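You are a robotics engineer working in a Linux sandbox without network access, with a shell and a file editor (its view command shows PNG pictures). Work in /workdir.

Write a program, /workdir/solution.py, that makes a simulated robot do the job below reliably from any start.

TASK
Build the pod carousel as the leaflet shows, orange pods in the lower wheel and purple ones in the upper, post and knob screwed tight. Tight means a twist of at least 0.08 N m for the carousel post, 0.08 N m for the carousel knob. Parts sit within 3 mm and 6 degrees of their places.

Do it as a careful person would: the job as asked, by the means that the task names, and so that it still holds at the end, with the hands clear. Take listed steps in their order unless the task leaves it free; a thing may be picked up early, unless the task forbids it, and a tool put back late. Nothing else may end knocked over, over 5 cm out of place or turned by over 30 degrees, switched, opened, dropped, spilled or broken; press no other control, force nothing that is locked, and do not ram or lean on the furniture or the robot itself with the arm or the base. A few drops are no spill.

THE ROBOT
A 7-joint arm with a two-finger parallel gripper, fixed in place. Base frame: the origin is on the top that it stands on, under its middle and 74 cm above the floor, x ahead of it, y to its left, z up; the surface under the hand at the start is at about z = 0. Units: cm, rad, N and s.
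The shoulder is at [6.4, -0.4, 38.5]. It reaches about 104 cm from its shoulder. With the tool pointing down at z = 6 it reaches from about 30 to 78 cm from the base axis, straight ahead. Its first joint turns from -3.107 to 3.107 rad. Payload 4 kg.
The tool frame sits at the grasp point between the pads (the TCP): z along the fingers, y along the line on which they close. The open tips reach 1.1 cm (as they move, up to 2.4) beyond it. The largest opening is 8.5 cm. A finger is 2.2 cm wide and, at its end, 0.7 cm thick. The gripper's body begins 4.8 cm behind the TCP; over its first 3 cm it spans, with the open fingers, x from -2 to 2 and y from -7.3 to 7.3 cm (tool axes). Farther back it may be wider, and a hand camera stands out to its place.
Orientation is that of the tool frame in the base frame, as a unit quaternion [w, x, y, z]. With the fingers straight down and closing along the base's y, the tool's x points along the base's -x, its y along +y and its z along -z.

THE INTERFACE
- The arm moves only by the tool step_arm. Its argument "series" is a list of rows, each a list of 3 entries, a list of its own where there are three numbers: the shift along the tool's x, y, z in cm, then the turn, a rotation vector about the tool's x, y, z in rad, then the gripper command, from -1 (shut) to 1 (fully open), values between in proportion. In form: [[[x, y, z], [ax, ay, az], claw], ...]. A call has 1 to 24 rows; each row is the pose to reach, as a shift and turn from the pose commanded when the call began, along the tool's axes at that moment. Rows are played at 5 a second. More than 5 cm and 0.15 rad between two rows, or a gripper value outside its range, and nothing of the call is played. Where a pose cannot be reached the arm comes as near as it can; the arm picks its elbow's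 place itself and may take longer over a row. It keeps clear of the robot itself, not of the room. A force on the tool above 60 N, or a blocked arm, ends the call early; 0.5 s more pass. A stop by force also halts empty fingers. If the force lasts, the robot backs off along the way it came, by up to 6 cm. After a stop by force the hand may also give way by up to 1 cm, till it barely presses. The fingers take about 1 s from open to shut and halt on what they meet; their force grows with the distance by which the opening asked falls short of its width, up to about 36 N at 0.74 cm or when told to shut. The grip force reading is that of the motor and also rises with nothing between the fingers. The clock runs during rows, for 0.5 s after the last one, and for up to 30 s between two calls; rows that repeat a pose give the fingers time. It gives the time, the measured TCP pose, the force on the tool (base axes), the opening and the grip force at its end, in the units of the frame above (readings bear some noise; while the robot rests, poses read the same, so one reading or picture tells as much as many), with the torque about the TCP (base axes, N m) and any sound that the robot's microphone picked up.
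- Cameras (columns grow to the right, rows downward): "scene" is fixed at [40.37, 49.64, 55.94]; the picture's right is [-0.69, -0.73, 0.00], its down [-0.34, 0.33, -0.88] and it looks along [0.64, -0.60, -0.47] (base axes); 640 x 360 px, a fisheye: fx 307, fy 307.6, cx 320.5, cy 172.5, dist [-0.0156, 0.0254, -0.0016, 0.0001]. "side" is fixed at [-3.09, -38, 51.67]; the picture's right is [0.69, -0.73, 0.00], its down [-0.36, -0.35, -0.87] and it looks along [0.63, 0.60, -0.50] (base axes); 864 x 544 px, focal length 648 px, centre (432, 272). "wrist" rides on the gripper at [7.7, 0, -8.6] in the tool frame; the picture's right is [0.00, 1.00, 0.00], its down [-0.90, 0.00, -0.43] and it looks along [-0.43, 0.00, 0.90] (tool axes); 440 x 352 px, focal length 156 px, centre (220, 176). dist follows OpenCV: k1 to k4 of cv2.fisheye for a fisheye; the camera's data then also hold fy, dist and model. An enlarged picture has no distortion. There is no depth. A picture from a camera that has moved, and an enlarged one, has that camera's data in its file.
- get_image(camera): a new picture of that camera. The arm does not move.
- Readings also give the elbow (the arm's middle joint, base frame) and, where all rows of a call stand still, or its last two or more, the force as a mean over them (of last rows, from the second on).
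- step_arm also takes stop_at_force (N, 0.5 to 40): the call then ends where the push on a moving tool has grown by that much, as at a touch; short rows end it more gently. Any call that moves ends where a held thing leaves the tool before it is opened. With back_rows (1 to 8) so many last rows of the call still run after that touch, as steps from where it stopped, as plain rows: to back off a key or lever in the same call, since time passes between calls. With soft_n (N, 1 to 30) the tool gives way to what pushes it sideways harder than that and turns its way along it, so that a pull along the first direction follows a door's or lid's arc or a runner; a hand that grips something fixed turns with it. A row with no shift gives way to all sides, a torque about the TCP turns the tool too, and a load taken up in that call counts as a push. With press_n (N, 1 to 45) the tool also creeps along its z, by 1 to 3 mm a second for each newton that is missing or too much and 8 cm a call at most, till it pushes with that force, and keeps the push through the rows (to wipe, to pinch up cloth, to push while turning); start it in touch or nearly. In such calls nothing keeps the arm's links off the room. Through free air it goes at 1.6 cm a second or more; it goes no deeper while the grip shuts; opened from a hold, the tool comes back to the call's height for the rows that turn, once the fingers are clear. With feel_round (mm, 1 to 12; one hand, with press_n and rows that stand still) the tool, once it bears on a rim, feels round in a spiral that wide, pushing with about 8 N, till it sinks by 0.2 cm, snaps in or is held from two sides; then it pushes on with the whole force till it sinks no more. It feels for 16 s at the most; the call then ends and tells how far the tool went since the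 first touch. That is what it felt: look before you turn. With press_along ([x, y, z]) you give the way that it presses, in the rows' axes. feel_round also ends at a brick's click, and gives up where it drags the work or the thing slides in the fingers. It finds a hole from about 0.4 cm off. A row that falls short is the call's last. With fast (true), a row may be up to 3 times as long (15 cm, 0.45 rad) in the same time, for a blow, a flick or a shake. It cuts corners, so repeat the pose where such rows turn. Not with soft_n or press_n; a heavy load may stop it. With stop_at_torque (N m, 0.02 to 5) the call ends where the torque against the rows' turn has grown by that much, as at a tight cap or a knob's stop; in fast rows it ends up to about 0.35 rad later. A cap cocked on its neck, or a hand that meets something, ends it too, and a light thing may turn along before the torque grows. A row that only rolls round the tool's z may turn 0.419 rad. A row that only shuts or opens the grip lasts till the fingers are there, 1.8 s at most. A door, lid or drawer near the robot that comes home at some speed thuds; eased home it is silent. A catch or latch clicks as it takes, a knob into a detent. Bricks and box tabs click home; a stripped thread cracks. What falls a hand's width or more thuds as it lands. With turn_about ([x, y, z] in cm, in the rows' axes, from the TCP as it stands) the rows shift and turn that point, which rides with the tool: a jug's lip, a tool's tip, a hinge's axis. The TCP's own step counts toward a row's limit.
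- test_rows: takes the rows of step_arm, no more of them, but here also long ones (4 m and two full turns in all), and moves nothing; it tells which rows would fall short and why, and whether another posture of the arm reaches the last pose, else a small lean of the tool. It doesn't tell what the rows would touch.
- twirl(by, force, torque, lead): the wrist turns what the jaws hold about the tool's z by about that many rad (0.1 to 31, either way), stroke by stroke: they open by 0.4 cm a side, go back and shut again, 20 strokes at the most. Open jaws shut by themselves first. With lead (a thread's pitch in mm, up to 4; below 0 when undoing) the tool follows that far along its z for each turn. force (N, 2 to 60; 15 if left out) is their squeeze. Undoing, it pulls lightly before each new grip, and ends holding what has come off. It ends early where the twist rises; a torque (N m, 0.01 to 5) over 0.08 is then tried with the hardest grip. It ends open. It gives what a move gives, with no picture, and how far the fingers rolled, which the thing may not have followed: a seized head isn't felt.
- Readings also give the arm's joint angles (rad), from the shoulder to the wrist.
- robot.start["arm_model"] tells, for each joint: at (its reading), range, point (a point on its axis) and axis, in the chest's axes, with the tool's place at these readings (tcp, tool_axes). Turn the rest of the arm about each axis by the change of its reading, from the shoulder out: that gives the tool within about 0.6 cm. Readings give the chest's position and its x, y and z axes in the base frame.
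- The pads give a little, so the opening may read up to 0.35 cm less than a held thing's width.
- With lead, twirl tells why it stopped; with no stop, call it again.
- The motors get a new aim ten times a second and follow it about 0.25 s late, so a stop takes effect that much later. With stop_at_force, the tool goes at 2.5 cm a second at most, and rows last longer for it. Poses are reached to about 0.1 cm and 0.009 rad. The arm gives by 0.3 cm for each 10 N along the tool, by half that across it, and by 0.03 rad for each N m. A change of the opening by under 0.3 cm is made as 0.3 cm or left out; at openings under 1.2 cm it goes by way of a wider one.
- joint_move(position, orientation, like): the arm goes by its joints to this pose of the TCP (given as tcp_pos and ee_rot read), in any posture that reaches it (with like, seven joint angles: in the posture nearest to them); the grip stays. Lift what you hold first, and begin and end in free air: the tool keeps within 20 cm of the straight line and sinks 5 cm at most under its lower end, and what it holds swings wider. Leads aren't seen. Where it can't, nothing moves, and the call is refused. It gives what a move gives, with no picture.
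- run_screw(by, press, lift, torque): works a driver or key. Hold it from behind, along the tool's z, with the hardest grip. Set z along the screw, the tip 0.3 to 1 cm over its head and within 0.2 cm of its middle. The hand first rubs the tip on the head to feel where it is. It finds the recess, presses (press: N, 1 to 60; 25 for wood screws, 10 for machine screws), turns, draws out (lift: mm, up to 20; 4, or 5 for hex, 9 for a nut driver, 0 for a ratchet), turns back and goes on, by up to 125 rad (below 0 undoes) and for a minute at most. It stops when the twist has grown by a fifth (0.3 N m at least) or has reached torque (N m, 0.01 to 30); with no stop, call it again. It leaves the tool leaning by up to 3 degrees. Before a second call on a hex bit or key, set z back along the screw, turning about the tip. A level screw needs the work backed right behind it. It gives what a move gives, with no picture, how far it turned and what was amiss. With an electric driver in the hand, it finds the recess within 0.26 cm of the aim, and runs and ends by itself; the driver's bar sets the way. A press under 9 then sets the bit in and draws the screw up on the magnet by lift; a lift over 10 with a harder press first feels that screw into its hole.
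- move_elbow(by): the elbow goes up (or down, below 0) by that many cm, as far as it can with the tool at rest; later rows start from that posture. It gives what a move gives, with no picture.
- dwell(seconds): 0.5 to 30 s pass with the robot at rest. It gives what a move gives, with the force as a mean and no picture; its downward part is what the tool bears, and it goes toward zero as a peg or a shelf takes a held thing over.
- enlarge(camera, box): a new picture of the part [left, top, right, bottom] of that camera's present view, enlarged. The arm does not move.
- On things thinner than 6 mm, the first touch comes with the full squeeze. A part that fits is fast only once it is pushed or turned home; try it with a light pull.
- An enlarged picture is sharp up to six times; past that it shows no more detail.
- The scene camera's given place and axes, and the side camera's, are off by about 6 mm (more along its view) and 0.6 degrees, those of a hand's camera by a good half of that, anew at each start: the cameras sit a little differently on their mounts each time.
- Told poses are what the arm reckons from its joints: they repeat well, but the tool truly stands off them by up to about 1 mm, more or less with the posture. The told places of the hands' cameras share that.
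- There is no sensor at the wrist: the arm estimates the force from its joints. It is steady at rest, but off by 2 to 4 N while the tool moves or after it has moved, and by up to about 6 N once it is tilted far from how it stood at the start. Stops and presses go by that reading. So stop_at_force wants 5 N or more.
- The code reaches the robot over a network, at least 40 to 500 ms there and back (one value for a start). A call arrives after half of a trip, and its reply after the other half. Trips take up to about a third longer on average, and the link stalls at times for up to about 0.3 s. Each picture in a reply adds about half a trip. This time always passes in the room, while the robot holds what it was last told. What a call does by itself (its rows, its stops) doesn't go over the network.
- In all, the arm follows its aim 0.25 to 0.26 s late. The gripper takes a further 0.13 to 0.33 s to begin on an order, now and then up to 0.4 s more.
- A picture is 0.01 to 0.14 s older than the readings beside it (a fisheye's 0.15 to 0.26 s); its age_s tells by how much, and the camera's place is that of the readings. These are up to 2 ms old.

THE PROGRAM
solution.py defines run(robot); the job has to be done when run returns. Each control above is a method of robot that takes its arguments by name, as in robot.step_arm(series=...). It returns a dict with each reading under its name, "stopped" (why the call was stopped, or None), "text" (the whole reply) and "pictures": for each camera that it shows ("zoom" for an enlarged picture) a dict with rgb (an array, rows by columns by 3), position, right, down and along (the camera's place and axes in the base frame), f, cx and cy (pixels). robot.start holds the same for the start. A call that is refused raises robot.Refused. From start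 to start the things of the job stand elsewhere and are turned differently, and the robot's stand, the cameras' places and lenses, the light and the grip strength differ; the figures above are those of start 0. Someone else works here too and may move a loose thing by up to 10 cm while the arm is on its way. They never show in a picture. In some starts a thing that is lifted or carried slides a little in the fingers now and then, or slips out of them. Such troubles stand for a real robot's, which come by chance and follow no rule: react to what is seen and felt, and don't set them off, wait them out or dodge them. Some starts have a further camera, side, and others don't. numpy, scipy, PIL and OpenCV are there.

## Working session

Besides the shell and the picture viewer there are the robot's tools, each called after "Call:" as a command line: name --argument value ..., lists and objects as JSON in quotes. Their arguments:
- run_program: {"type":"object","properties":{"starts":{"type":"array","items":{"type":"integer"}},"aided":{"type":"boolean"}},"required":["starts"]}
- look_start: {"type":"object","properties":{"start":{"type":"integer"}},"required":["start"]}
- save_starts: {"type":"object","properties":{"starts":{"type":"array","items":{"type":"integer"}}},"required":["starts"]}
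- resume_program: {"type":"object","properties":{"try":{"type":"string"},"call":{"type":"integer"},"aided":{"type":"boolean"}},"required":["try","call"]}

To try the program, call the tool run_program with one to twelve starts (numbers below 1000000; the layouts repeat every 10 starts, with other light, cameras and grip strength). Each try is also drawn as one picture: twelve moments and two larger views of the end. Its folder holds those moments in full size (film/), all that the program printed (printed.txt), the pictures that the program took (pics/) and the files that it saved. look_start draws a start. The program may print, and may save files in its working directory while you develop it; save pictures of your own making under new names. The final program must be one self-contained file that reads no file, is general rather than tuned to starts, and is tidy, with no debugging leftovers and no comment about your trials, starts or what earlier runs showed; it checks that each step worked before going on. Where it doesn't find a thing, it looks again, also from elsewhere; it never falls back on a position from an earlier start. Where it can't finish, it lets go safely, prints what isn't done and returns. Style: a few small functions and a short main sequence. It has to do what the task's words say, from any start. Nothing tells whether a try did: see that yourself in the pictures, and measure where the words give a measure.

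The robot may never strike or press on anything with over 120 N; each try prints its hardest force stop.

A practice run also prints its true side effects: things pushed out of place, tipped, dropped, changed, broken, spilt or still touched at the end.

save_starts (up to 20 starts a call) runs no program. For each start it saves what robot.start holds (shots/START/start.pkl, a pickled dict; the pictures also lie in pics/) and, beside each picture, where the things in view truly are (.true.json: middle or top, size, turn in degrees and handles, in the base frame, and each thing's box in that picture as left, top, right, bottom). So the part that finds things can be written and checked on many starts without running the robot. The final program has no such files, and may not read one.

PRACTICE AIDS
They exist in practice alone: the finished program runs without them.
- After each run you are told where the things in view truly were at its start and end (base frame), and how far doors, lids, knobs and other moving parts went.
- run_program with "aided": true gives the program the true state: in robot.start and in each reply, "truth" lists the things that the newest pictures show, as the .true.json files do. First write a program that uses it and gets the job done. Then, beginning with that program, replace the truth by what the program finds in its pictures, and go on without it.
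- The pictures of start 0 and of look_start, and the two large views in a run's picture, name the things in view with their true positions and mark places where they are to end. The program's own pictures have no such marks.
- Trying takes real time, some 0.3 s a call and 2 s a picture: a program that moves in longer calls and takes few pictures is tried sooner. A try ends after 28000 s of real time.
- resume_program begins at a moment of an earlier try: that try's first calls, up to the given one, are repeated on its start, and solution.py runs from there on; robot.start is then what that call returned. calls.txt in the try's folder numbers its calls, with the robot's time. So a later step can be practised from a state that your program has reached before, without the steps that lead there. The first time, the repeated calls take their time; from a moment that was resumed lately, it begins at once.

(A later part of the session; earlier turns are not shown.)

```bash
cd /workdir && export OMP_NUM_THREADS=1; python v.py 033_start108 4 400 29 30 31 32 34 36 70 80 95 96 109 110; cat src/c_find.py
```

```text
# ---------------------------------------------------------------- finding things

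def tints(view, wood):
    """For each colour of the parts, how far each pixel leans toward it: about 0 on the table, 1 on such a part."""
    smooth = cv2.GaussianBlur(view.image, (0, 0), 0.7)
    red, yellow = smooth[..., 1] - wood[0], smooth[..., 2] - wood[1]
    grey, warm = -red / 0.26 - yellow / 0.48, red / 0.4 + yellow
    return {'grey': grey, 'black': grey, 'orange': warm, 'brass': warm,
            'green': np.minimum(-red / 0.4, (yellow - red) / 0.28), 'purple': np.minimum(red - yellow, -yellow) / 0.55}


def has_colour(view, thing, wood, tint):
    """Whether the thing's place in the view has its colour, and the surroundings have not."""
    scale = view.focal / norm(thing.middle - view.eye)
    mask = view.paint(thing.pieces)
    around = widen(mask, scale) & ~widen(mask, 0.3 * scale)
    light, red, yellow = np.median(view.image[mask], 0) - [np.median(view.image[around, 0]), *wood]
    inner, outer = (np.percentile(tint[thing.shape.colour][area], share) for area, share in ((mask, 80), (around, 70)))
    shade = {'orange': red > 0.42 * yellow, 'brass': red < 0.42 * yellow, 'black': light < -0.45, 'grey': light > -0.75}
    return outer < 0.55 and inner - outer > 0.45 and shade.get(thing.shape.colour, True)


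def blobs(mask, least):
    count, labels, stats, _ = cv2.connectedComponentsWithStats(mask.astype(np.uint8))
    return [labels == k for k in range(1, count) if stats[k, cv2.CC_STAT_AREA] >= least]


def long_axis(blob):
    """The blob's centre and the direction in which it is longest."""
    pixels = np.argwhere(blob)[:, ::-1]
    return pixels.mean(0), np.linalg.eigh(np.cov(pixels.T))[1][:, 1]


def splits(blob, masks, least):
    """The blob and then, in case it is made of things that touch, its halves and what the masks leave of it by then."""
    yield blob
    centre, main = long_axis(blob)
    side = (np.indices(blob.shape[::-1]).T - centre) @ main > 0
    yield from blobs(blob & side, least) + blobs(blob & ~side, least)
    if np.any([mask[blob] for mask in masks]):
        yield from blobs(blob & ~np.any(masks, 0), least)


def guesses(view, blob, shape, tilt):
    """The two likeliest ways in which the part, at this tilt, could lie so as to make the blob."""
    centre, main = long_axis(blob)
    yaw = heading(view.on_level(centre + main, 1) - view.on_level(centre, 1))
    turns = range(0, 90, 10) if shape is WHEEL else range(0, 360, 180 if shape is POST else 30) if tilt % 180 else [0]
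    shares = (0.3, 0.4, 0.5, 0.6) if shape is POST else (0.6,) if len(turns) > 1 else (0.4, 0.6, 0.8, 1)
    found = []
    for extra, share in product(turns, shares):
        thing = resting(shape, tilt, yaw + extra * DEG, (0, 0))
        anchor = thing.point((1 - share if tilt == 180 else share) * shape.height)
        thing.pose = shift(view.on_level(centre, anchor[2]) - anchor) @ thing.pose
        scale = view.focal / norm(thing.middle - view.eye)
        mask = view.paint(thing.pieces)
        filled = blob.sum() / (mask.sum() + 1)
        if scale < (1.8 if shape is FOOT else 4) or not (0.15 if shape.colour == 'grey' else 0.3) < filled < 1.6:
            break
        if widen(mask, 0.6 * scale)[blob].mean() > 0.85:
            points, normals, share_seen = visible_edges(view, [thing])
            if share_seen > 0.85:
                found.append((view.edge(view.project(points)[None], normals, 2.0).mean(), extra, thing))
    found.sort(key=lambda guess: -guess[0])
    return [thing for _, _, thing in found[:1] + [guess for guess in found if guess[1] != found[0][1]][:1]]


def settle(view, thing, slack, others=()):
    """Fits a thing along the table and in its turn, or in every way if it lies askew. Returns how well it matches."""
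    sight = thing.middle - view.eye
    if thing.askew:
        slacks, axes = (1, 1, 4, 0.5, 0.5, 0.5), turn(Z, heading(sight)) @ turn(Y, np.arccos(sight[2] / norm(sight)))
    else:
        spin = 2 / thing.shape.height if thing.lying else 0.25 * (thing.shape is WHEEL)
        lengthwise = 2.5 if thing.lying and thing.shape is POST else 1
        slacks, axes = (lengthwise, 1, 0, 0, 0, spin), turn(Z, heading(thing.pose[:3, 2]))
    thing.match, thing.blur = fit(view, [thing], np.multiply(slack, slacks), others, axes), norm(sight) / view.focal
    return thing.match


def explain(view, blob, wanted, wood, tint):
    """The one of the wanted parts that makes the blob best, if any does."""
    fits = [thing for shape, tilt in wanted for thing in guesses(view, blob, shape, tilt)
            if settle(view, thing, 0.3) > 0.25 and settle(view, thing, 0.1) > shape.least
            and view.paint(thing.pieces, 3)[blob].mean() > 0.8 and has_colour(view, thing, wood, tint)]
    return max(fits, key=lambda thing: thing.match, default=None)


def detect(view, wood, hidden, known, shapes, upset=()):
    """Parts of these shapes in the view, apart from known ones and hidden pixels. Upset shapes may lie in any way."""
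    tint = tints(view, wood)
    plain = (tint['green'] < 0.5) & (tint['purple'] < 0.5)
    dark = view.image[..., 0] < np.median(view.image[..., 0]) - 0.5
    seeds = [(tint['green'] > 0.5, ['green']), (tint['purple'] > 0.5, ['purple']),
             (tint['brass'] > 0.6, ['orange', 'brass']), (plain & dark & (tint['grey'] > 0.5), ['black']),
             (plain & (tint['grey'] > 0.7), ['black', 'grey']), (plain & (tint['grey'] > 0.35), ['grey'])]
    scale = view.focal / view.eye[2]
    masks, least, found = [view.paint(thing.pieces, 0.4 * scale) for thing in known], max(15, 1.2 * scale ** 2), []
    for seed, colours in seeds:
        wanted = [(shape, tilt) for shape in shapes if shape.colour in colours
                  for tilt in shape.rests[:None if shape in upset else 1]]
        seed = cv2.morphologyEx((seed & ~hidden).astype(np.uint8), cv2.MORPH_CLOSE, np.ones((3, 3)))
        for whole in blobs(seed if blobs(seed, 30000) else binary_fill_holes(seed), least):
            around = widen(whole, 1.2 * scale) & ~widen(whole, 0.4 * scale) & ~hidden
            if (tint['grey'][around] < 0.55).sum() <= 0.45 * around.sum():
                continue
            for blob in splits(whole, masks, least) if any(shape in upset for shape, _ in wanted) else [whole]:
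                if all(mask[blob].mean() < 0.85 for mask in masks) and (thing := explain(view, blob, wanted, wood, tint)):
                    found.append(thing)
                    masks.append(view.paint(thing.pieces, 0.4 * scale))
    return found


def strays(view, wood, shape, known):
    """Blobs of a pod's colour that lie against known things, but that none of these accounts for."""
    scale, tint = view.focal / view.eye[2], tints(view, wood)[shape.colour]
    alike = [thing for thing in known if thing.shape is shape or (thing.shape, shape) == (BEARING, ORANGE)]
    seed = binary_fill_holes(tint > (1.05 if shape is ORANGE else 0.6)) & ~view.paint(pieces_of(alike), 0.3 * scale)
    near = view.paint(pieces_of(known), 0.5 * scale)
    seed = cv2.morphologyEx(seed.astype(np.uint8), cv2.MORPH_OPEN, disc(0.4 * scale))
    return [blob for blob in blobs(seed, 5 * scale ** 2) if near[blob].any() and blob.sum() < 150 * scale ** 2]


def askew_guesses(view, blob, shape, others):
    """Ways in which a pod could lie at some height, so as to make the blob where the others do not hide it, best first."""
    centre, hidden = long_axis(blob)[0], view.paint(pieces_of(others)) | view.hand_mask()
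    worth, found = np.pad(np.where(blob, 1, np.where(hidden, -0.2, -1)).astype(np.float32)[::4, ::4], 8), []
    for level, tilt in product((2.1, 4.5, 7.5, 11, 14.5), (0, 45, 82, 110, 145, 180)):
        for yaw in range(0, 360, 20) if tilt % 180 else [0]:
            pose = shift(view.on_level(centre, level)) @ turn(Z, yaw * DEG) @ turn(Y, tilt * DEG) @ up(-2.4)
            mask = view.paint(Thing(shape, pose).pieces)[::4, ::4].astype(np.float32)
            _, overlap, _, step = cv2.minMaxLoc(cv2.matchTemplate(worth, mask, cv2.TM_CCORR))
            move = view.on_level(centre + 4 * np.subtract(step, 8), level) - view.on_level(centre, level)
            found.append(Thing(shape, shift(move) @ pose, overlap, askew=True))
    return sorted(found, key=lambda thing: -thing.match)


def explain_askew(view, blob, shape, others):
    """The pod that makes the blob, if it may be half hidden and lie in any way, also on top of other things."""
    fits = []
    for thing in askew_guesses(view, blob, shape, others)[:24]:
        if settle(view, thing, 0.25, others) > 0.3 and settle(view, thing, 0.08, others) > shape.least:
            for tilt in shape.rests:
                rest = resting(shape, tilt, heading(thing.pose[:3, 2]), view.on_level(view.project([thing.middle])[0], 2.15))
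                if norm(rest.middle - thing.middle) < 1.5 and norm(rest.pose[:3, 2] - thing.pose[:3, 2]) < 0.2:
                    thing = rest if settle(view, rest, 0.1, others) > thing.match - 0.08 else thing
            shown = view.paint(thing.pieces, 3)[blob].mean() > 0.9 and visible_edges(view, [thing], others)[2] > 0.55
            if shown and thing.middle[2] > 1.9:
                fits.append(thing)
    return max(fits, key=lambda thing: thing.match, default=None)
```

View /workdir/tmp/a.png

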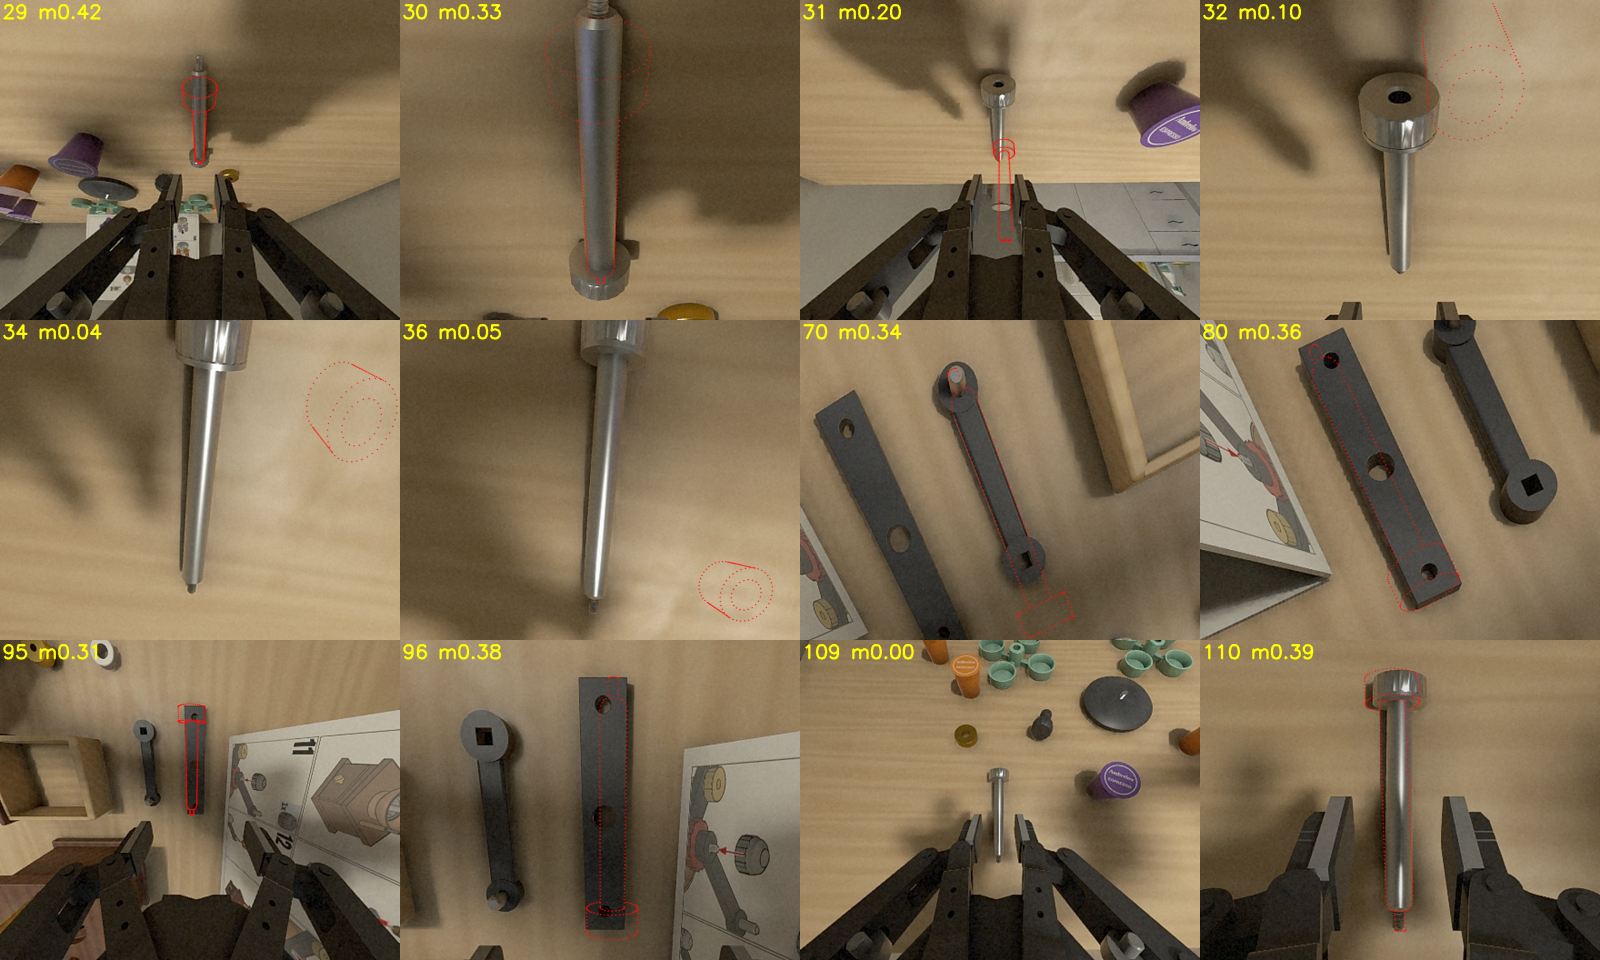

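```bash
cd /workdir; ls; wc -l src/*; cat src/f_job.py
```

```text
build.py
dev.py
ds.py
dv.py
lib.py
lib0.py
mont.py
pics
rel.py
runs
shots
sl.py
solution.py
src
st.py
start0
sub.py
tmp
v.py
  283 src/a_geom.py
  138 src/b_see.py
  152 src/c_find.py
  194 src/d_room.py
  256 src/e_arm.py
  734 src/f_job.py
  136 src/z_dev.py
 1893 total


# ---------------------------------------------------------------- getting one's bearings

TILES = [[0, 24, 220, 200], [220, 24, 440, 200]]
NOOKS = np.array([(10, 9, 0), (8, 18, 0), (0, 18, 0), (10, -10, 0)])
CALIBRATION_POSES = [(135, 0, (7.7, 0, 33)), (120, 0, (0, 0, 14)), (70, 0, (7, 9, 15)), (30, 25, (0, 0, 19)),
                     (0, 0, (10, 0, 17)), (-50, 0, (1, 0, 13)), (-90, 0, (7, -9, 15)), (-120, 25, (3, 0, 15))]


def sweep(arm, xy, yaws, frames):
    """Pictures taken while the hand turns round high over a place."""
    out = np.subtract(xy[:2], SHOULDER[:2])
    xy = SHOULDER[:2] + out * np.clip(norm(out), 32, 58) / norm(out)
    views = []
    for yaw in sorted(yaws, reverse=bool(arm.q[6] > 0)):
        for q in chain(arm.q, joints(shift([*xy, 38]) @ pointing(heading(out) + yaw * DEG, 0)))[1:]:
            arm.swing(q)
        views += [arm.picture(frame) for frame in frames]
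    return views


def wood_colour(views, point, share):
    """The table's colour round a point, taken at this percentile of the pixels there."""
    ground = GROUND[norm(GROUND - point * [1, 1, 0], axis=1) < 30]
    samples = []
    for view in views:
        pixels = view.project(ground)
        column, row = pixels[view.inside(pixels)].astype(int).T
        samples.append(view.image[row, column, 1:][~view.hand_mask()[row, column]])
    return np.percentile(np.vstack(samples), share, axis=0)


def find_foot(arm):
    here = place_of(arm.pose)
    arm.line(lifted(arm.aim, 36))
    for angle, frames in product((0, 30, -30, 60, -60), ([None], TILES)):
        place = carry(turn(Z, angle * DEG), [here * 42 / norm(here[:2]) if angle else here])[0]
        views = sweep(arm, place, (-135, -45, 45, 135), frames)
        wood = wood_colour(views, place, 70)
        feet = [foot for view in views for foot in detect(view, wood, view.hand_mask(), [], [FOOT])]
        for foot in sorted(feet, key=lambda foot: -foot.match)[:2]:
            sweep(arm, foot.middle, [np.copysign(144, arm.q[6])], [])
            view = arm.zoom([foot], 3)
            if settle(view, foot, 1.0) and fit(view, [foot], [0.3, 0.3, 0.8, 0, 0, 0]) > 0.4:
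                return foot
    raise GiveUp('the foot was not found')


def calibrate(arm, foot):
    """Finds the camera's true place on the hand and the table's level, from how the foot looks from several sides."""
    relief, sights = arm.room.relief(), []
    for yaw, lean, aim in CALIBRATION_POSES:
        yaws = heading(foot.middle) + np.add(yaw, (0, 15, -15, 30, -30)) * DEG
        tools = shift(foot.middle) @ pointing(yaws, lean * DEG) @ shift(np.negative(aim))
        safe = [tool for tool in tools[strain(tools, 0) < 2] if not relief.danger(carry(tool, arm.body()))]
        if safe:
            arm.travel(safe[0])
            view, seen = arm.zoom([foot]), Thing(FOOT, foot.pose)
            if fit(view, [seen], [0.5, 0.5, 0.5, 0, 0, 0]) and fit(view, [seen], [0.1, 0.1, 0.2, 0, 0, 0]) > 0.45:
                sights.append((view.told, carry(inv(view.camera), [seen.point(1)])[0]))
    if len(sights) < 5:
        raise Retry('too few views of the foot')

    def misfit(x):
        misses = []
        for told, seen in sights:
            miss, way = carry(inv(told @ shift(x[:3]) @ turn(x[3:6])), [x[6:]])[0] - seen, seen / norm(seen)
            misses.append((miss - 0.75 * way * (miss @ way)) / (0.001 * norm(seen)))
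        return np.concatenate([*misses, x[:3] / 0.5, x[3:6] / 0.007, [(x[8] - 1) / 0.15]])

    x = least_squares(misfit, [0] * 6 + [*foot.point(1)], loss='soft_l1').x
    arm.mount, arm.datum, foot.pose = shift(x[:3]) @ turn(x[3:6]), up(1 - x[8]), shift([*x[6:8], 0])
    arm.pose, arm.aim = arm.datum @ arm.pose, arm.datum @ arm.aim


def survey(arm):
    """Finds the foot, calibrates the camera on it and maps the table."""
    foot = find_foot(arm)
    views = sweep(arm, foot.middle, range(-144, 145, 72), TILES)
    wood = wood_colour(views, foot.middle, 58)
    arm.room = Room([foot], wood).mapped(views)
    calibrate(arm, foot)
    for view in views:
        view.camera = arm.datum @ view.told @ arm.mount
    arm.room = Room([foot], wood, arm.room.find_leaflet(views)).mapped(views)
    arm.surveyed = True


def look_closely(arm, view, shape):
    """Enlarges whatever in the view may be a pod that has fallen on or under something, and takes it in if it is one."""
    room, known = arm.room, arm.room.stack + arm.room.loose
    for stray in strays(view, room.wood, shape, known)[:3]:
        zoom = arm.zoom([resting(shape, 0, 0, view.on_level(long_axis(stray)[0], 2))], 4)
        for blob in strays(zoom, room.wood, shape, known)[:2]:
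            if pod := explain_askew(zoom, blob, shape, known):
                room.add(pod)


def look_round(arm, place, shape):
    """Looks for a part of this shape round a place."""
    with suppress(Retry):
        if arm.look_at(place, arm.room.eyes, (32, 38)):
            view = arm.picture([95, 0, 345, 200])
            if shape in PODS and shape in arm.room.upset:
                look_closely(arm, view, shape)
            arm.room.see(view)
            arm.room.see(arm.picture())


def places_to_search(room, shape):
    """Places all over the table, those near where such a part was last come first, and then the nooks under the robot."""
    places = GROUND[(room.clearings() > 4) & (norm(GROUND - room.stack[0].middle, axis=1) < 55)]
    while len(places) > 20:
        hints = [thing.middle for thing in room.missed + room.doubted if thing.shape is shape] or [room.stack[0].middle]
        place = places[KDTree(hints).query(places)[0].argmin()]
        yield place
        room.upset.add(shape)
        places = places[norm(places - place, axis=1) > 17]
    yield from NOOKS


def search(arm, shape):
    """The handiest loose part of this shape; if none is known, looks round the table for one."""
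    room, places = arm.room, places_to_search(arm.room, shape)
    while not (parts := [thing for thing in room.loose if thing.shape is shape]):
        if (place := next(places, None)) is None:
            room.doubted.clear()
            raise (Retry if len(room.eyes) < 100 else GiveUp)(f'no {shape.name} was found')
        look_round(arm, place, shape)
    relief = room.relief()
    return max(parts, key=lambda part: part.match + (0.02 if shape in PODS else -0.002) * norm(part.middle)
               - 9 * np.isinf(awkwardness(relief, part)))


def confirm(arm, part):
    """Looks at the part and its neighbours from where the hand is; returns it as it lies now, if it is there."""
    room = arm.room
    room.see(arm.picture())
    for near in room.like(part)[:1]:
        view, seen = arm.zoom([near], 1.5), replace(near)
        others = [thing for thing in room.loose + room.stack if thing is not near and norm(thing.middle - part.middle) < 20]
        settle(view, seen, 0.3, others)
        if settle(view, seen, 0.08, others) > part.shape.least and visible_edges(view, [seen], others)[2] > 0.4:
            near.pose, near.match, near.blur = seen.pose, seen.match, seen.blur
            return near
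        room.see(view)


def examine(arm, part, eyes):
    """Looks at a doubtful part from two more sides; returns it, or forgets it if it does not show."""
    for _ in range(2):
        if arm.look_at(part.middle, eyes) and (seen := confirm(arm, part)):
            return seen
    for thing in arm.room.like(part):
        arm.room.loose.remove(thing)
        arm.room.doubted.append(thing)


def pods_in(wheel, stack):
    return [thing for thing in stack if thing.shape in PODS and abs(thing.pose[2, 3] - wheel.pose[2, 3]) < 1]


def cups_of(wheel):
    return wheel.pose @ shift(CUPS + 0.35 * Z)


def fit_carousel(view, stack, others):
    """Fits the place of the carousel and the turn of each wheel; returns how well they match."""
    fit(view, stack, [0.3, 0.3, 0, 0, 0, 0.06], others)
    for wheel in (thing for thing in stack if thing.shape is WHEEL):
        tier = [wheel] + pods_in(wheel, stack)
        rest = others + [thing for thing in stack if thing not in tier]
        if visible_edges(view, tier, rest)[2] > 0.3:
            fit(view, tier, [0, 0, 0, 0, 0, 0.06], rest)
    return fit(view, stack, [0.05, 0.05, 0, 0, 0, 0], others)


def apart(things, others):
    return max(norm(thing.middle - other.middle) for thing, other in zip(things, others))


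def carousel_in_place(arm):
    """Whether the carousel, seen from where the hand is, stands as it is believed to."""
    stack, view = arm.room.stack, arm.zoom(arm.room.stack)
    seen = [Thing(thing.shape, thing.pose) for thing in stack]
    before, after = match(view, stack, arm.load), fit_carousel(view, seen, arm.load)
    return after > 0.33 and (apart(seen, stack) < 0.25 or after < before + 0.05)


def trace_carousel(view, stack, others):
    """The stack, moved to the place and turn nearby at which it matches the view best."""
    steps, found = box(range(-13, 14), range(-13, 14), [0]), []
    for angle in range(-40, 50, 10) if any(thing.shape is WHEEL for thing in stack) else [0]:
        turned = shift(stack[0].middle) @ turn(Z, angle * DEG) @ shift(-stack[0].middle)
        points, normals, _ = visible_edges(view, [Thing(thing.shape, turned @ thing.pose) for thing in stack], others)
        if len(points) > 20:
            fine, rough = (view.edge(view.project(points + steps[:, None]), normals, blur).mean(1) for blur in (2.0, 8.0))
            for step in steps[np.argsort(0.5 * rough - fine)[:3]]:
                seen = [Thing(thing.shape, shift(step) @ turned @ thing.pose) for thing in stack]
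                found.append((fit(view, seen, [0.4, 0.4, 0, 0, 0, 0.06], others), seen))
    return max(found, key=lambda option: option[0])[1] if found else stack


def locate_carousel(arm, eyes):
    """Goes to look down on the carousel and corrects its place; returns the view."""
    stack = seen = arm.room.stack
    for attempt in range(4):
        if arm.look_at(seen[0].point(12 if len(stack) > 1 else 2), eyes, (30, 36) if attempt else (21, 26, 32)):
            seen = trace_carousel(arm.picture(), stack, arm.load) if attempt else stack
            seen, view = [Thing(thing.shape, thing.pose) for thing in seen], arm.zoom(seen)
            if fit_carousel(view, seen, arm.load) > 0.37:
                stack[:] = seen
                return view
    raise Retry('the carousel was not seen')


def shows(view, part, stack):
    """Whether the view shows a part in its place on the carousel; a pod's place in its cup is corrected."""
    others = [thing for thing in stack if norm(thing.middle - part.middle) > 0.5 or thing.shape is not part.shape]
    seen = Thing(part.shape, part.pose)
    score = fit(view, [seen], [0.08, 0.08, 0, 0, 0, 0], others)
    if score > 0.5 and part.shape in PODS and norm(seen.middle - part.middle) < 0.35:
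        part.pose = seen.pose
    return score > 0.41


def inspect(arm):
    """Looks whether the last parts are on the carousel, from up to three sides, and strikes out those that are not."""
    room, eyes = arm.room, []
    wheels = [k for k, thing in enumerate(room.stack) if thing.shape is WHEEL]
    doubtful = {len(room.stack) - 1, *range(wheels[-1] + 1 if wheels else 99, len(room.stack))} - {0}
    for _ in range(3):
        view = locate_carousel(arm, eyes)
        doubtful = {k for k in doubtful if not shows(view, room.stack[k], room.stack + arm.load)}
        if not doubtful:
            return
    for k in sorted(doubtful, reverse=True):
        room.note_fall(room.stack.pop(k))
    raise Retry('a part is missing from the carousel')


def look_after(arm, part):
    """Looks where a part has fallen: on the table, and on the carousel if that was under it."""
    room = arm.room
    look_round(arm, part.middle * [1, 1, 0], part.shape)
    if norm((part.middle - room.stack[0].middle)[:2]) < 9 + part.shape.radius:
        locate_carousel(arm, [])
        if part.shape is still_to_do(room.stack)[0]:
            seats = carousel_seats(room.stack, part.shape)
            landed = Thing(part.shape, seats.poses[norm(place_of(seats.poses - part.pose), axis=1).argmin()], 0.5)
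            if norm((landed.middle - part.middle)[:2]) < 1.5 and shows(arm.zoom([landed], 3), landed, room.stack):
                (room.loose if seats.screwed else room.stack).append(landed)
        inspect(arm)


# ---------------------------------------------------------------- planning holds and places

SPINS = np.arange(0, 360, 15) * DEG
HOVER, LIFT, CLEAR = 7.0, 2.5, 1.5
POST_TOP = 14.95


def tips_level(tools, width):
    return carry(tools, box((-1.1, 1.1), (-width / 2 - 1.15, width / 2 + 1.15), [tip(width)]))[..., 2].min(1)


def grasps(part, fine=False):
    """The tool poses that close across the part, with the finger tips just clear of what lies under them."""
    axis, (height, width) = part.pose[:3, 2], part.grip
    if part.lying:
        yaws, rolls = heading(axis) + np.array([0, np.pi]), np.arange(-24, 25, 12) * DEG
        heights = (3.5, 6, 9) if part.shape is POST else [height]
    else:
        step = 90 if part.shape is WHEEL else 5 if fine else 15
        yaws, rolls, heights = heading(part.pose[:3, 0]) + np.arange(45, 405, step) * DEG, [0], [height]
    yaw, roll, lean, height = box(yaws, rolls, np.arange(-60, 71, 5 if fine else 10) * DEG, heights).T
    tools = shift(place_of(part.pose @ up(height))) @ turn(Z, yaw) @ turn(X, roll) @ pointing(0, lean) @ up(1.1 - tip(width))
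    rise = np.maximum(0, (1.05 if part.shape is WHEEL else 0.2) - tips_level(tools, width))
    return (up(rise) @ tools)[rise < 1.1 * (np.cos(lean) + abs(np.sin(lean))) - 0.3]


def hold_of(tool, part):
    """The part's pose in the hand. A round part counts as turned about its axis until it is square to the fingers."""
    hold = inv(tool) @ part.pose
    return hold if part.shape is WHEEL else hold @ turn(Z, -np.arctan2(hold[1, 0], hold[1, 1]))


def rate(relief, tools, opening, rise):
    """The cost of working at these tool poses and of rising from them."""
    cost = strain(tools, rise) + 1.5 * (1 + tools[:, 2, 2]) + 0.5 * np.maximum(-tools[:, 2, 0], 0) + 25 * abs(tools[:, 2, 1])
    some = np.isfinite(cost)
    cost[some] += relief.crowding(carry(tools[some], hand_points(round(opening, 1))))
    return cost


def awkwardness(relief, part, slant=np.pi):
    """The least cost of taking a part with the hand at most so far off its axis."""
    tools = grasps(part)
    tools = tools[tools[:, :3, 2] @ part.pose[:3, 2] <= -np.cos(slant)]
    return rate(relief, tools, part.grip[1] + 0.9, HOVER).min()


@dataclass
class Seats:
    """Poses at which a part may be put down, their costs, and the length of the straight way down to them."""
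< truncated lines 336-403 >
...t


def plan_grasp(arm, part, limit):
    """How to take the part, if possible so that it can go straight to its place."""
    room, shape, tools = arm.room, part.shape, grasps(part, limit > 10)
    relief, cleared = room.relief(), room.relief(part)
    openings = part.grip[1] + np.array([1.6, 0.9])
    costs = np.array([rate(relief, tools, opening, HOVER) for opening in openings]) + [[0], [0.7]]
    costs[costs >= limit] = np.inf
    costs += arm.effort(up(HOVER) @ tools) + 0.1 * norm(place_of(tools) - part.middle, axis=1)
    total = np.full(costs.shape, np.inf)
    for detour, seats in ways_on(room, part):
        known = {}
        for k in np.flatnonzero(costs.min(0) + detour < total.min()):
            hold = hold_of(tools[k], part)
            key = tuple(hold[:3, 2:].round(1).ravel() + 0)
            if key not in known:
                known[key] = seats.best(cleared, shape, hold)[0]
            total[:, k] = np.minimum(total[:, k], costs[:, k] + detour + known[key])
        if total.min() < costs.min() + detour + 8:
            break
    width, k = np.unravel_index(total.argmin(), total.shape)
    return Plan(tools[k], tools[k], openings[width]) if np.isfinite(total.min()) else None


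def plan_pull(arm, part):
    """How to draw out a part that cannot be taken from above: the hand reaches in along the table and comes back with it."""
    room, width, relief = arm.room, part.grip[1], arm.room.relief(part)
    leans = np.array([-20, -8, 8, 20, 35, 50, 65]) * DEG
    yaw, lean, level, depth, length = box(SPINS, leans, (0.2, 1.6), (0, 0.8, 1.5), (5, 9, 14)).T
    outward = -np.sign(lean)[:, None] * turn(Z, yaw)[:, :3, 0]
    tools = shift(part.middle + depth[:, None] * outward) @ pointing(yaw, lean) @ up(1.1 - tip(width))
    tools, backs = up(np.maximum(0, level - tips_level(tools, width))) @ tools, length[:, None] * outward
    opening = min(np.ptp(np.vstack(part.pieces), axis=0)[:2].max() + 1, 8)
    cost = strain(tools, 0) + level + 2 * depth + 15 / length
    cost[(level >= part.middle[2]) | (depth > 0.35 * width)] = np.inf
    cost += 2 * np.maximum(6 - room.clearings()[KDTree(GROUND).query(part.middle + backs)[1]], 0)
    for share in (0, 0.25, 0.5, 0.75):
        some = np.isfinite(cost)
        points = carry((shift(share * backs) @ tools)[some], hand_points(round(opening, 1)))
        cost[some] += relief.crowding(points + 99 * Z * relief.sheltered(points)[..., None]) / 2
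    entries, some = shift(backs) @ tools, np.isfinite(cost)
    if some.any():
        cost[some] += rate(room.relief(), entries[some], opening, HOVER) + arm.effort(up(HOVER) @ entries[some])
    k = cost.argmin()
    return Plan(entries[k], tools[k], opening) if np.isfinite(cost[k]) else None


def in_the_way(room):
    """A part to move before its time, if any: one that the carousel will hem in, or one that hems in the next part."""
    foot, (due, *later) = room.stack[0], still_to_do(room.stack)
    now, then = room.relief(), room.relief(also=[Thing(CAROUSEL, foot.pose)])
    for part in room.loose:
        if part.shape in later and part.shape is not BEARING and norm(part.middle - foot.middle) < 25:
            if awkwardness(now, part) + 10 < min(awkwardness(then, part), 25):
                return part
    parts = [part for part in room.loose if part.shape is due]
    if not any(np.isfinite(awkwardness(now, part)) for part in parts):
        for part, other in product(parts, room.loose):
            if other is not part and np.isfinite(awkwardness(now, other) + awkwardness(room.relief(other), part)):
                return other


# ---------------------------------------------------------------- handling

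THREADS = {POST: (1.25, 17), KNOB: (1.0, 25)}   # the pitch in mm, and the least turn that brings the part home
SNUG, TIGHT, STROKE = 0.05, 0.08, 0.45   # two twists in N m, and a turn that leads from the first well past the second
NUDGES = np.array([(0, 0), (0, 0), (1, 0), (-1, 0), (0, 1), (0, -1), (2, 0), (-2, 0)]) @ [0.17 * X, 0.17 * Y]
SIDESTEPS = np.vstack([radius * circle(16) for radius in np.arange(0, 4, 0.6)])


def approach(arm, shape, part):
    """Brings the hand over the part, or any of this shape; returns it, just seen, and the plan to take it."""
    seen, eyes = None, []
    for _ in range(8):
        part = part or search(arm, shape)
        hemmed_in = np.isinf(awkwardness(arm.room.relief(), part)) and (len(eyes) > 2 or not part.askew)
        plan = hemmed_in and plan_pull(arm, part) or plan_grasp(arm, part, 6 * 2 ** len(eyes))
        if plan and seen and close(arm.aim, up(HOVER) @ plan.entry):
            return part, plan
        if plan:
            arm.travel(up(HOVER) @ plan.entry)
            arm.grip(plan.opening)
        seen = plan and confirm(arm, part)
        part = seen or examine(arm, part, eyes)
    raise Retry(f'found no hold on the {shape.name}')


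def clasp(arm, part):
    """Shuts the fingers on the part, on a pod only as far as it takes; tells whether they hold it as they should."""
    for opening in (4.5, 4.1) if part.shape in PODS else [0]:
        arm.grip(opening)
        if arm.squeeze > 10:
            return -0.45 < arm.opening - part.grip[1] < 0.3
    return False


def pull_out(arm, part, plan):
    """Draws the part along the table to where the hand came down, and lets go of it."""
    arm.failed.append(arm.aim)
    if arm.line(plan.entry, 10):
        arm.line(plan.tool, 10)
        clasp(arm, part)
        arm.line(plan.entry, 20)
    arm.grip(plan.opening)
    arm.line(up(HOVER) @ arm.aim)
    arm.room.loose.remove(part)
    arm.room.note_fall(Thing(part.shape, plan.entry @ inv(plan.tool) @ part.pose))


def lift(arm):
    """Raises the held part a little, first drawing it out from under whatever hangs over it."""
    relief, hull = arm.room.relief(), carry(arm.held.pose, arm.held.shape.hull)
    if relief.sheltered(carry(arm.aim, hull)).any():
        body, tools = np.vstack([hull, hand_points(round(arm.opening, 1))]), shift(SIDESTEPS + 0.6 * Z) @ arm.aim
        cost = [relief.danger(carry(tool, body)) for tool in tools] + norm(SIDESTEPS, axis=1) + strain(tools, HOVER)
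        for tool in tools[[0, cost.argmin()]]:
            arm.line(tool)
    arm.line(up(LIFT) @ arm.aim)


def take(arm, part, plan):
    """Lifts the part off the table."""
    tool = plan.tool
    force = 7 if arm.room.relief().to_leaflet(carry(tool, arm.body())).min() > 0 else 15
    arm.line(up(HOVER - 3) @ tool, force)
    if not ((arm.line(tool, force) or close(arm.pose, tool, 0.45)) and clasp(arm, part)):
        arm.grip(plan.opening)
        arm.line(up(HOVER) @ tool)
        arm.failed.append(up(HOVER) @ tool)
        raise Retry(f'the fingers missed the {part.shape.name}')
    arm.room.loose.remove(part)
    arm.held, arm.setbacks = Thing(part.shape, hold_of(arm.pose, part)), 0
    arm.held.pose = shift(-arm.held.middle * Y) @ arm.held.pose
    lift(arm)


def bring(arm, seats):
    """Carries the held part over the best of the seats; returns that, and whether the part was there already."""
    cost, seat = seats.best(arm.room.relief(), arm.held.shape, arm.held.pose, arm.effort)
    if not np.isfinite(cost):
        raise Retry(f'no way to put the {arm.held.shape.name} down')
    goal = up(seats.run_in + CLEAR) @ seat @ inv(arm.held.pose)
    there = close(arm.aim, goal)
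    arm.carry_to(goal)
    return seat, there


def lower(arm, seat, gap, force):
    """Lowers the held part until it is gap over its seat or touches; returns the height that is left."""
    tool = seat @ inv(arm.held.pose)
    if arm.load[0].pose[2, 3] < seat[2, 3] + 1 or arm.line(up(0.7) @ tool, force, 0.3):
        arm.line(up(gap) @ tool, 6, 0.15)
    return arm.load[0].pose[2, 3] - seat[2, 3]


def release(arm, rise):
    shape, arm.held = arm.held.shape, None
    arm.grip(shape.grip[1] + 0.8)
    arm.line(up(rise) @ arm.aim)


def set_aside(arm, seats):
    """Puts the held part down on the table."""
    for attempt in range(4):
        seat, there = bring(arm, seats)
        if attempt and there:
            break
        arm.check_hold()
    part = Thing(arm.held.shape, seat, 0.5)
    lower(arm, seat, -1.0, 7)
    release(arm, HOVER)
    arm.room.upset.add(part.shape)
    arm.room.loose.append(part)


def insert(arm, seats, seat, nudge):
    """Lowers the held part into its seat, aiming off by a nudge; if it does not go in, lifts it out again."""
    shape, above = arm.held.shape, arm.aim
    aimed = shift(turn(Z, heading(np.cross(Z, above[:3, 1])))[:3, :3] @ nudge) @ seat
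    arm.line(up(seats.run_in + 0.4) @ aimed @ inv(arm.held.pose))
    gap, force, enough = (0.1, 7, 0.5) if shape in PODS else (0.1, 7, 0.8) if seats.screwed else (-0.3, 12, 0.35)
    left = lower(arm, aimed, gap, force)
    if enough < left < seats.run_in - 1.15:
        left = lower(arm, shift(place_of(arm.load[0].pose - aimed) * [1, 1, 0]) @ aimed, gap, force)
    seated = (0.25 if seats.screwed else -1) < left <= enough
    if not seated:
        arm.line(up(seats.run_in + CLEAR - left) @ arm.aim)
    return seated


def twirl(arm, shape, by, force, torque):
    """Turns a part down its thread; returns how far the fingers rolled, and whether the twist rose to the torque."""
    reply = arm.robot.twirl(by=by, force=force, torque=torque, lead=THREADS[shape][0])
    arm.read(reply)
    arm.aim = arm.pose
    return reply['fingers rolled'], 'rose to the torque' in reply['text']


def tighten(arm, shape):
    """Gives a snug part one firm stroke, a short one so that the loose foot stays; tells whether it is tight then."""
    if arm.q[6] < 0:
        arm.grip(shape.grip[1] + 0.8)
        arm.line(arm.aim @ turn(Z, -STROKE))
    arm.grip(0)
    arm.line(arm.aim @ turn(Z, STROKE))
    arm.grip(shape.grip[1] + 0.8)
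    return twirl(arm, shape, STROKE, 40, TIGHT)[1]


def leave(arm, shape):
    arm.grip(shape.grip[1] + 1.6)
    arm.line(up(HOVER) @ arm.aim)


def return_to(arm, tool):
    """Looks where the carousel stands now and brings the open fingers back round its top, turned as this tool is."""
    locate_carousel(arm, [])
    tool = shift((arm.room.stack[0].middle - place_of(tool)) * [1, 1, 0]) @ tool
    arm.travel(up(HOVER) @ tool)
    arm.line(tool, 7)


def screw(arm):
    """Runs the carousel's last part down its thread until it is snug, and tightens it."""
    shape, tool, rolled = arm.room.stack[-1].shape, arm.aim, 0
    for _ in range(12):
        angle, snug = twirl(arm, shape, 31, 20, SNUG)
        rolled += angle
        if snug and rolled > THREADS[shape][1] and tighten(arm, shape):
            return leave(arm, shape)
        if arm.opening < 0.5:
            leave(arm, shape)
            with suppress(Retry):
                return_to(arm, tool)
    leave(arm, shape)
    arm.room.stack.pop()
    raise GiveUp(f'the {shape.name} could not be screwed tight')


def mount(arm):
    """Puts the held part in its place on the carousel."""
    shape, stack, nudges, checked, steady = arm.held.shape, arm.room.stack, iter(NUDGES), False, False
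    for _ in range(len(NUDGES) + 4):
        seats = carousel_seats(stack, shape)
        seat, there = bring(arm, seats)
        if checked and there and insert(arm, seats, seat, next(nudges, NUDGES[0])):
            break
        arm.check_hold()
        if steady or carousel_in_place(arm):
            checked, steady = True, False
        else:
            before = stack.copy()
            inspect(arm)
            checked, steady = False, apart(stack, before) < 0.2
    else:
        put_down(arm)
        raise Retry(f'the {shape.name} did not go into place')
    if seats.screwed:
        arm.held = None
        stack.append(Thing(shape, seat))
        screw(arm)
    else:
        release(arm, max(seats.run_in + CLEAR, 5))
        stack.append(Thing(shape, seat))


def best_way(arm, ways):
    """The cheapest of the ways on for the held part."""
    relief, options = arm.room.relief(), []
    for detour, seats in ways:
        options.append((detour + seats.best(relief, arm.held.shape, arm.held.pose)[0], detour, seats))
        if options[-1][0] < detour + 8:
            break
    return min(options, key=lambda option: option[:2])[1:]


def put_down(arm):
    set_aside(arm, best_way(arm, [way for way in ways_on(arm.room, arm.load[0]) if way[0]])[1])


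def let_down(arm):
    """Lowers the held part until it touches the table, however it may sit in the fingers, and lets go of it."""
    shape = arm.held.shape
    spots = place_of(table_seats(arm.room, arm.load[0], 0).poses[::12]) * [1, 1, 0] + (tip(arm.opening) + 0.3) * Z
    tools = (shift(spots)[:, None] @ pointing(SPINS, 0)).reshape(-1, 4, 4)
    rise = 2 + max(shape.height, 2 * shape.radius)
    tool = tools[(rate(arm.room.relief(), tools, 8.5, rise) + arm.effort(up(rise) @ tools)).argmin()]
    with suppress(Retry):
        arm.travel(up(rise) @ tool)
    if arm.held:
        arm.line(up(tool[2, 3] - arm.aim[2, 3]) @ arm.aim, 7, 0.4)
        arm.room.note_fall(arm.load[0])
        release(arm, rise)


def advance(arm, shape):
    """Fetches a part and mounts it or, where the hold or the time does not suit that, puts it down to be taken afresh."""
    if arm.held:
        arm.setbacks += 1
        if arm.setbacks > 3:
            return let_down(arm)
        arm.check_hold()
    elif arm.room.fallen:
        return look_after(arm, arm.room.fallen.pop())
    else:
        early = in_the_way(arm.room)
        part, plan = approach(arm, early.shape if early else shape, early)
        arm.grip(plan.opening)
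        if not close(plan.entry, plan.tool):
            return pull_out(arm, part, plan)
        take(arm, part, plan)
    detour, seats = best_way(arm, ways_on(arm.room, arm.load[0]))
    if detour:
        set_aside(arm, seats)
    else:
        mount(arm)
        inspect(arm)


# ---------------------------------------------------------------- the job

ORDER = [FOOT, POST, BEARING, WHEEL] + 4 * [ORANGE] + [SLEEVE, WHEEL] + 4 * [PURPLE] + [KNOB]


def still_to_do(stack):
    shapes = ORDER.copy()
    for thing in stack:
        shapes.remove(thing.shape)
    return shapes


def build(arm):
    tries = Counter()
    while shapes := still_to_do(arm.room.stack):
        tries[len(shapes)] += 1
        if tries[len(shapes)] > 24:
            raise GiveUp(f'the {shapes[0].name} could not be mounted')
        try:
            advance(arm, shapes[0]) if arm.surveyed else survey(arm)
        except Retry as trouble:
            print('Trying again:', trouble)


def stand_clear(arm):
    """Puts down whatever is still held and lifts the hand away."""
    for way in (put_down, let_down):
        with suppress(Retry):
            if arm.held:
                way(arm)
    arm.line(lifted(arm.aim, 30))


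def run(robot):
    arm = Arm(robot, Room([], None))
    try:
        build(arm)
    except GiveUp as trouble:
        print(f'Not finished: {trouble}. Not mounted:', ', '.join(shape.name for shape in still_to_do(arm.room.stack)))
    stand_clear(arm)
```

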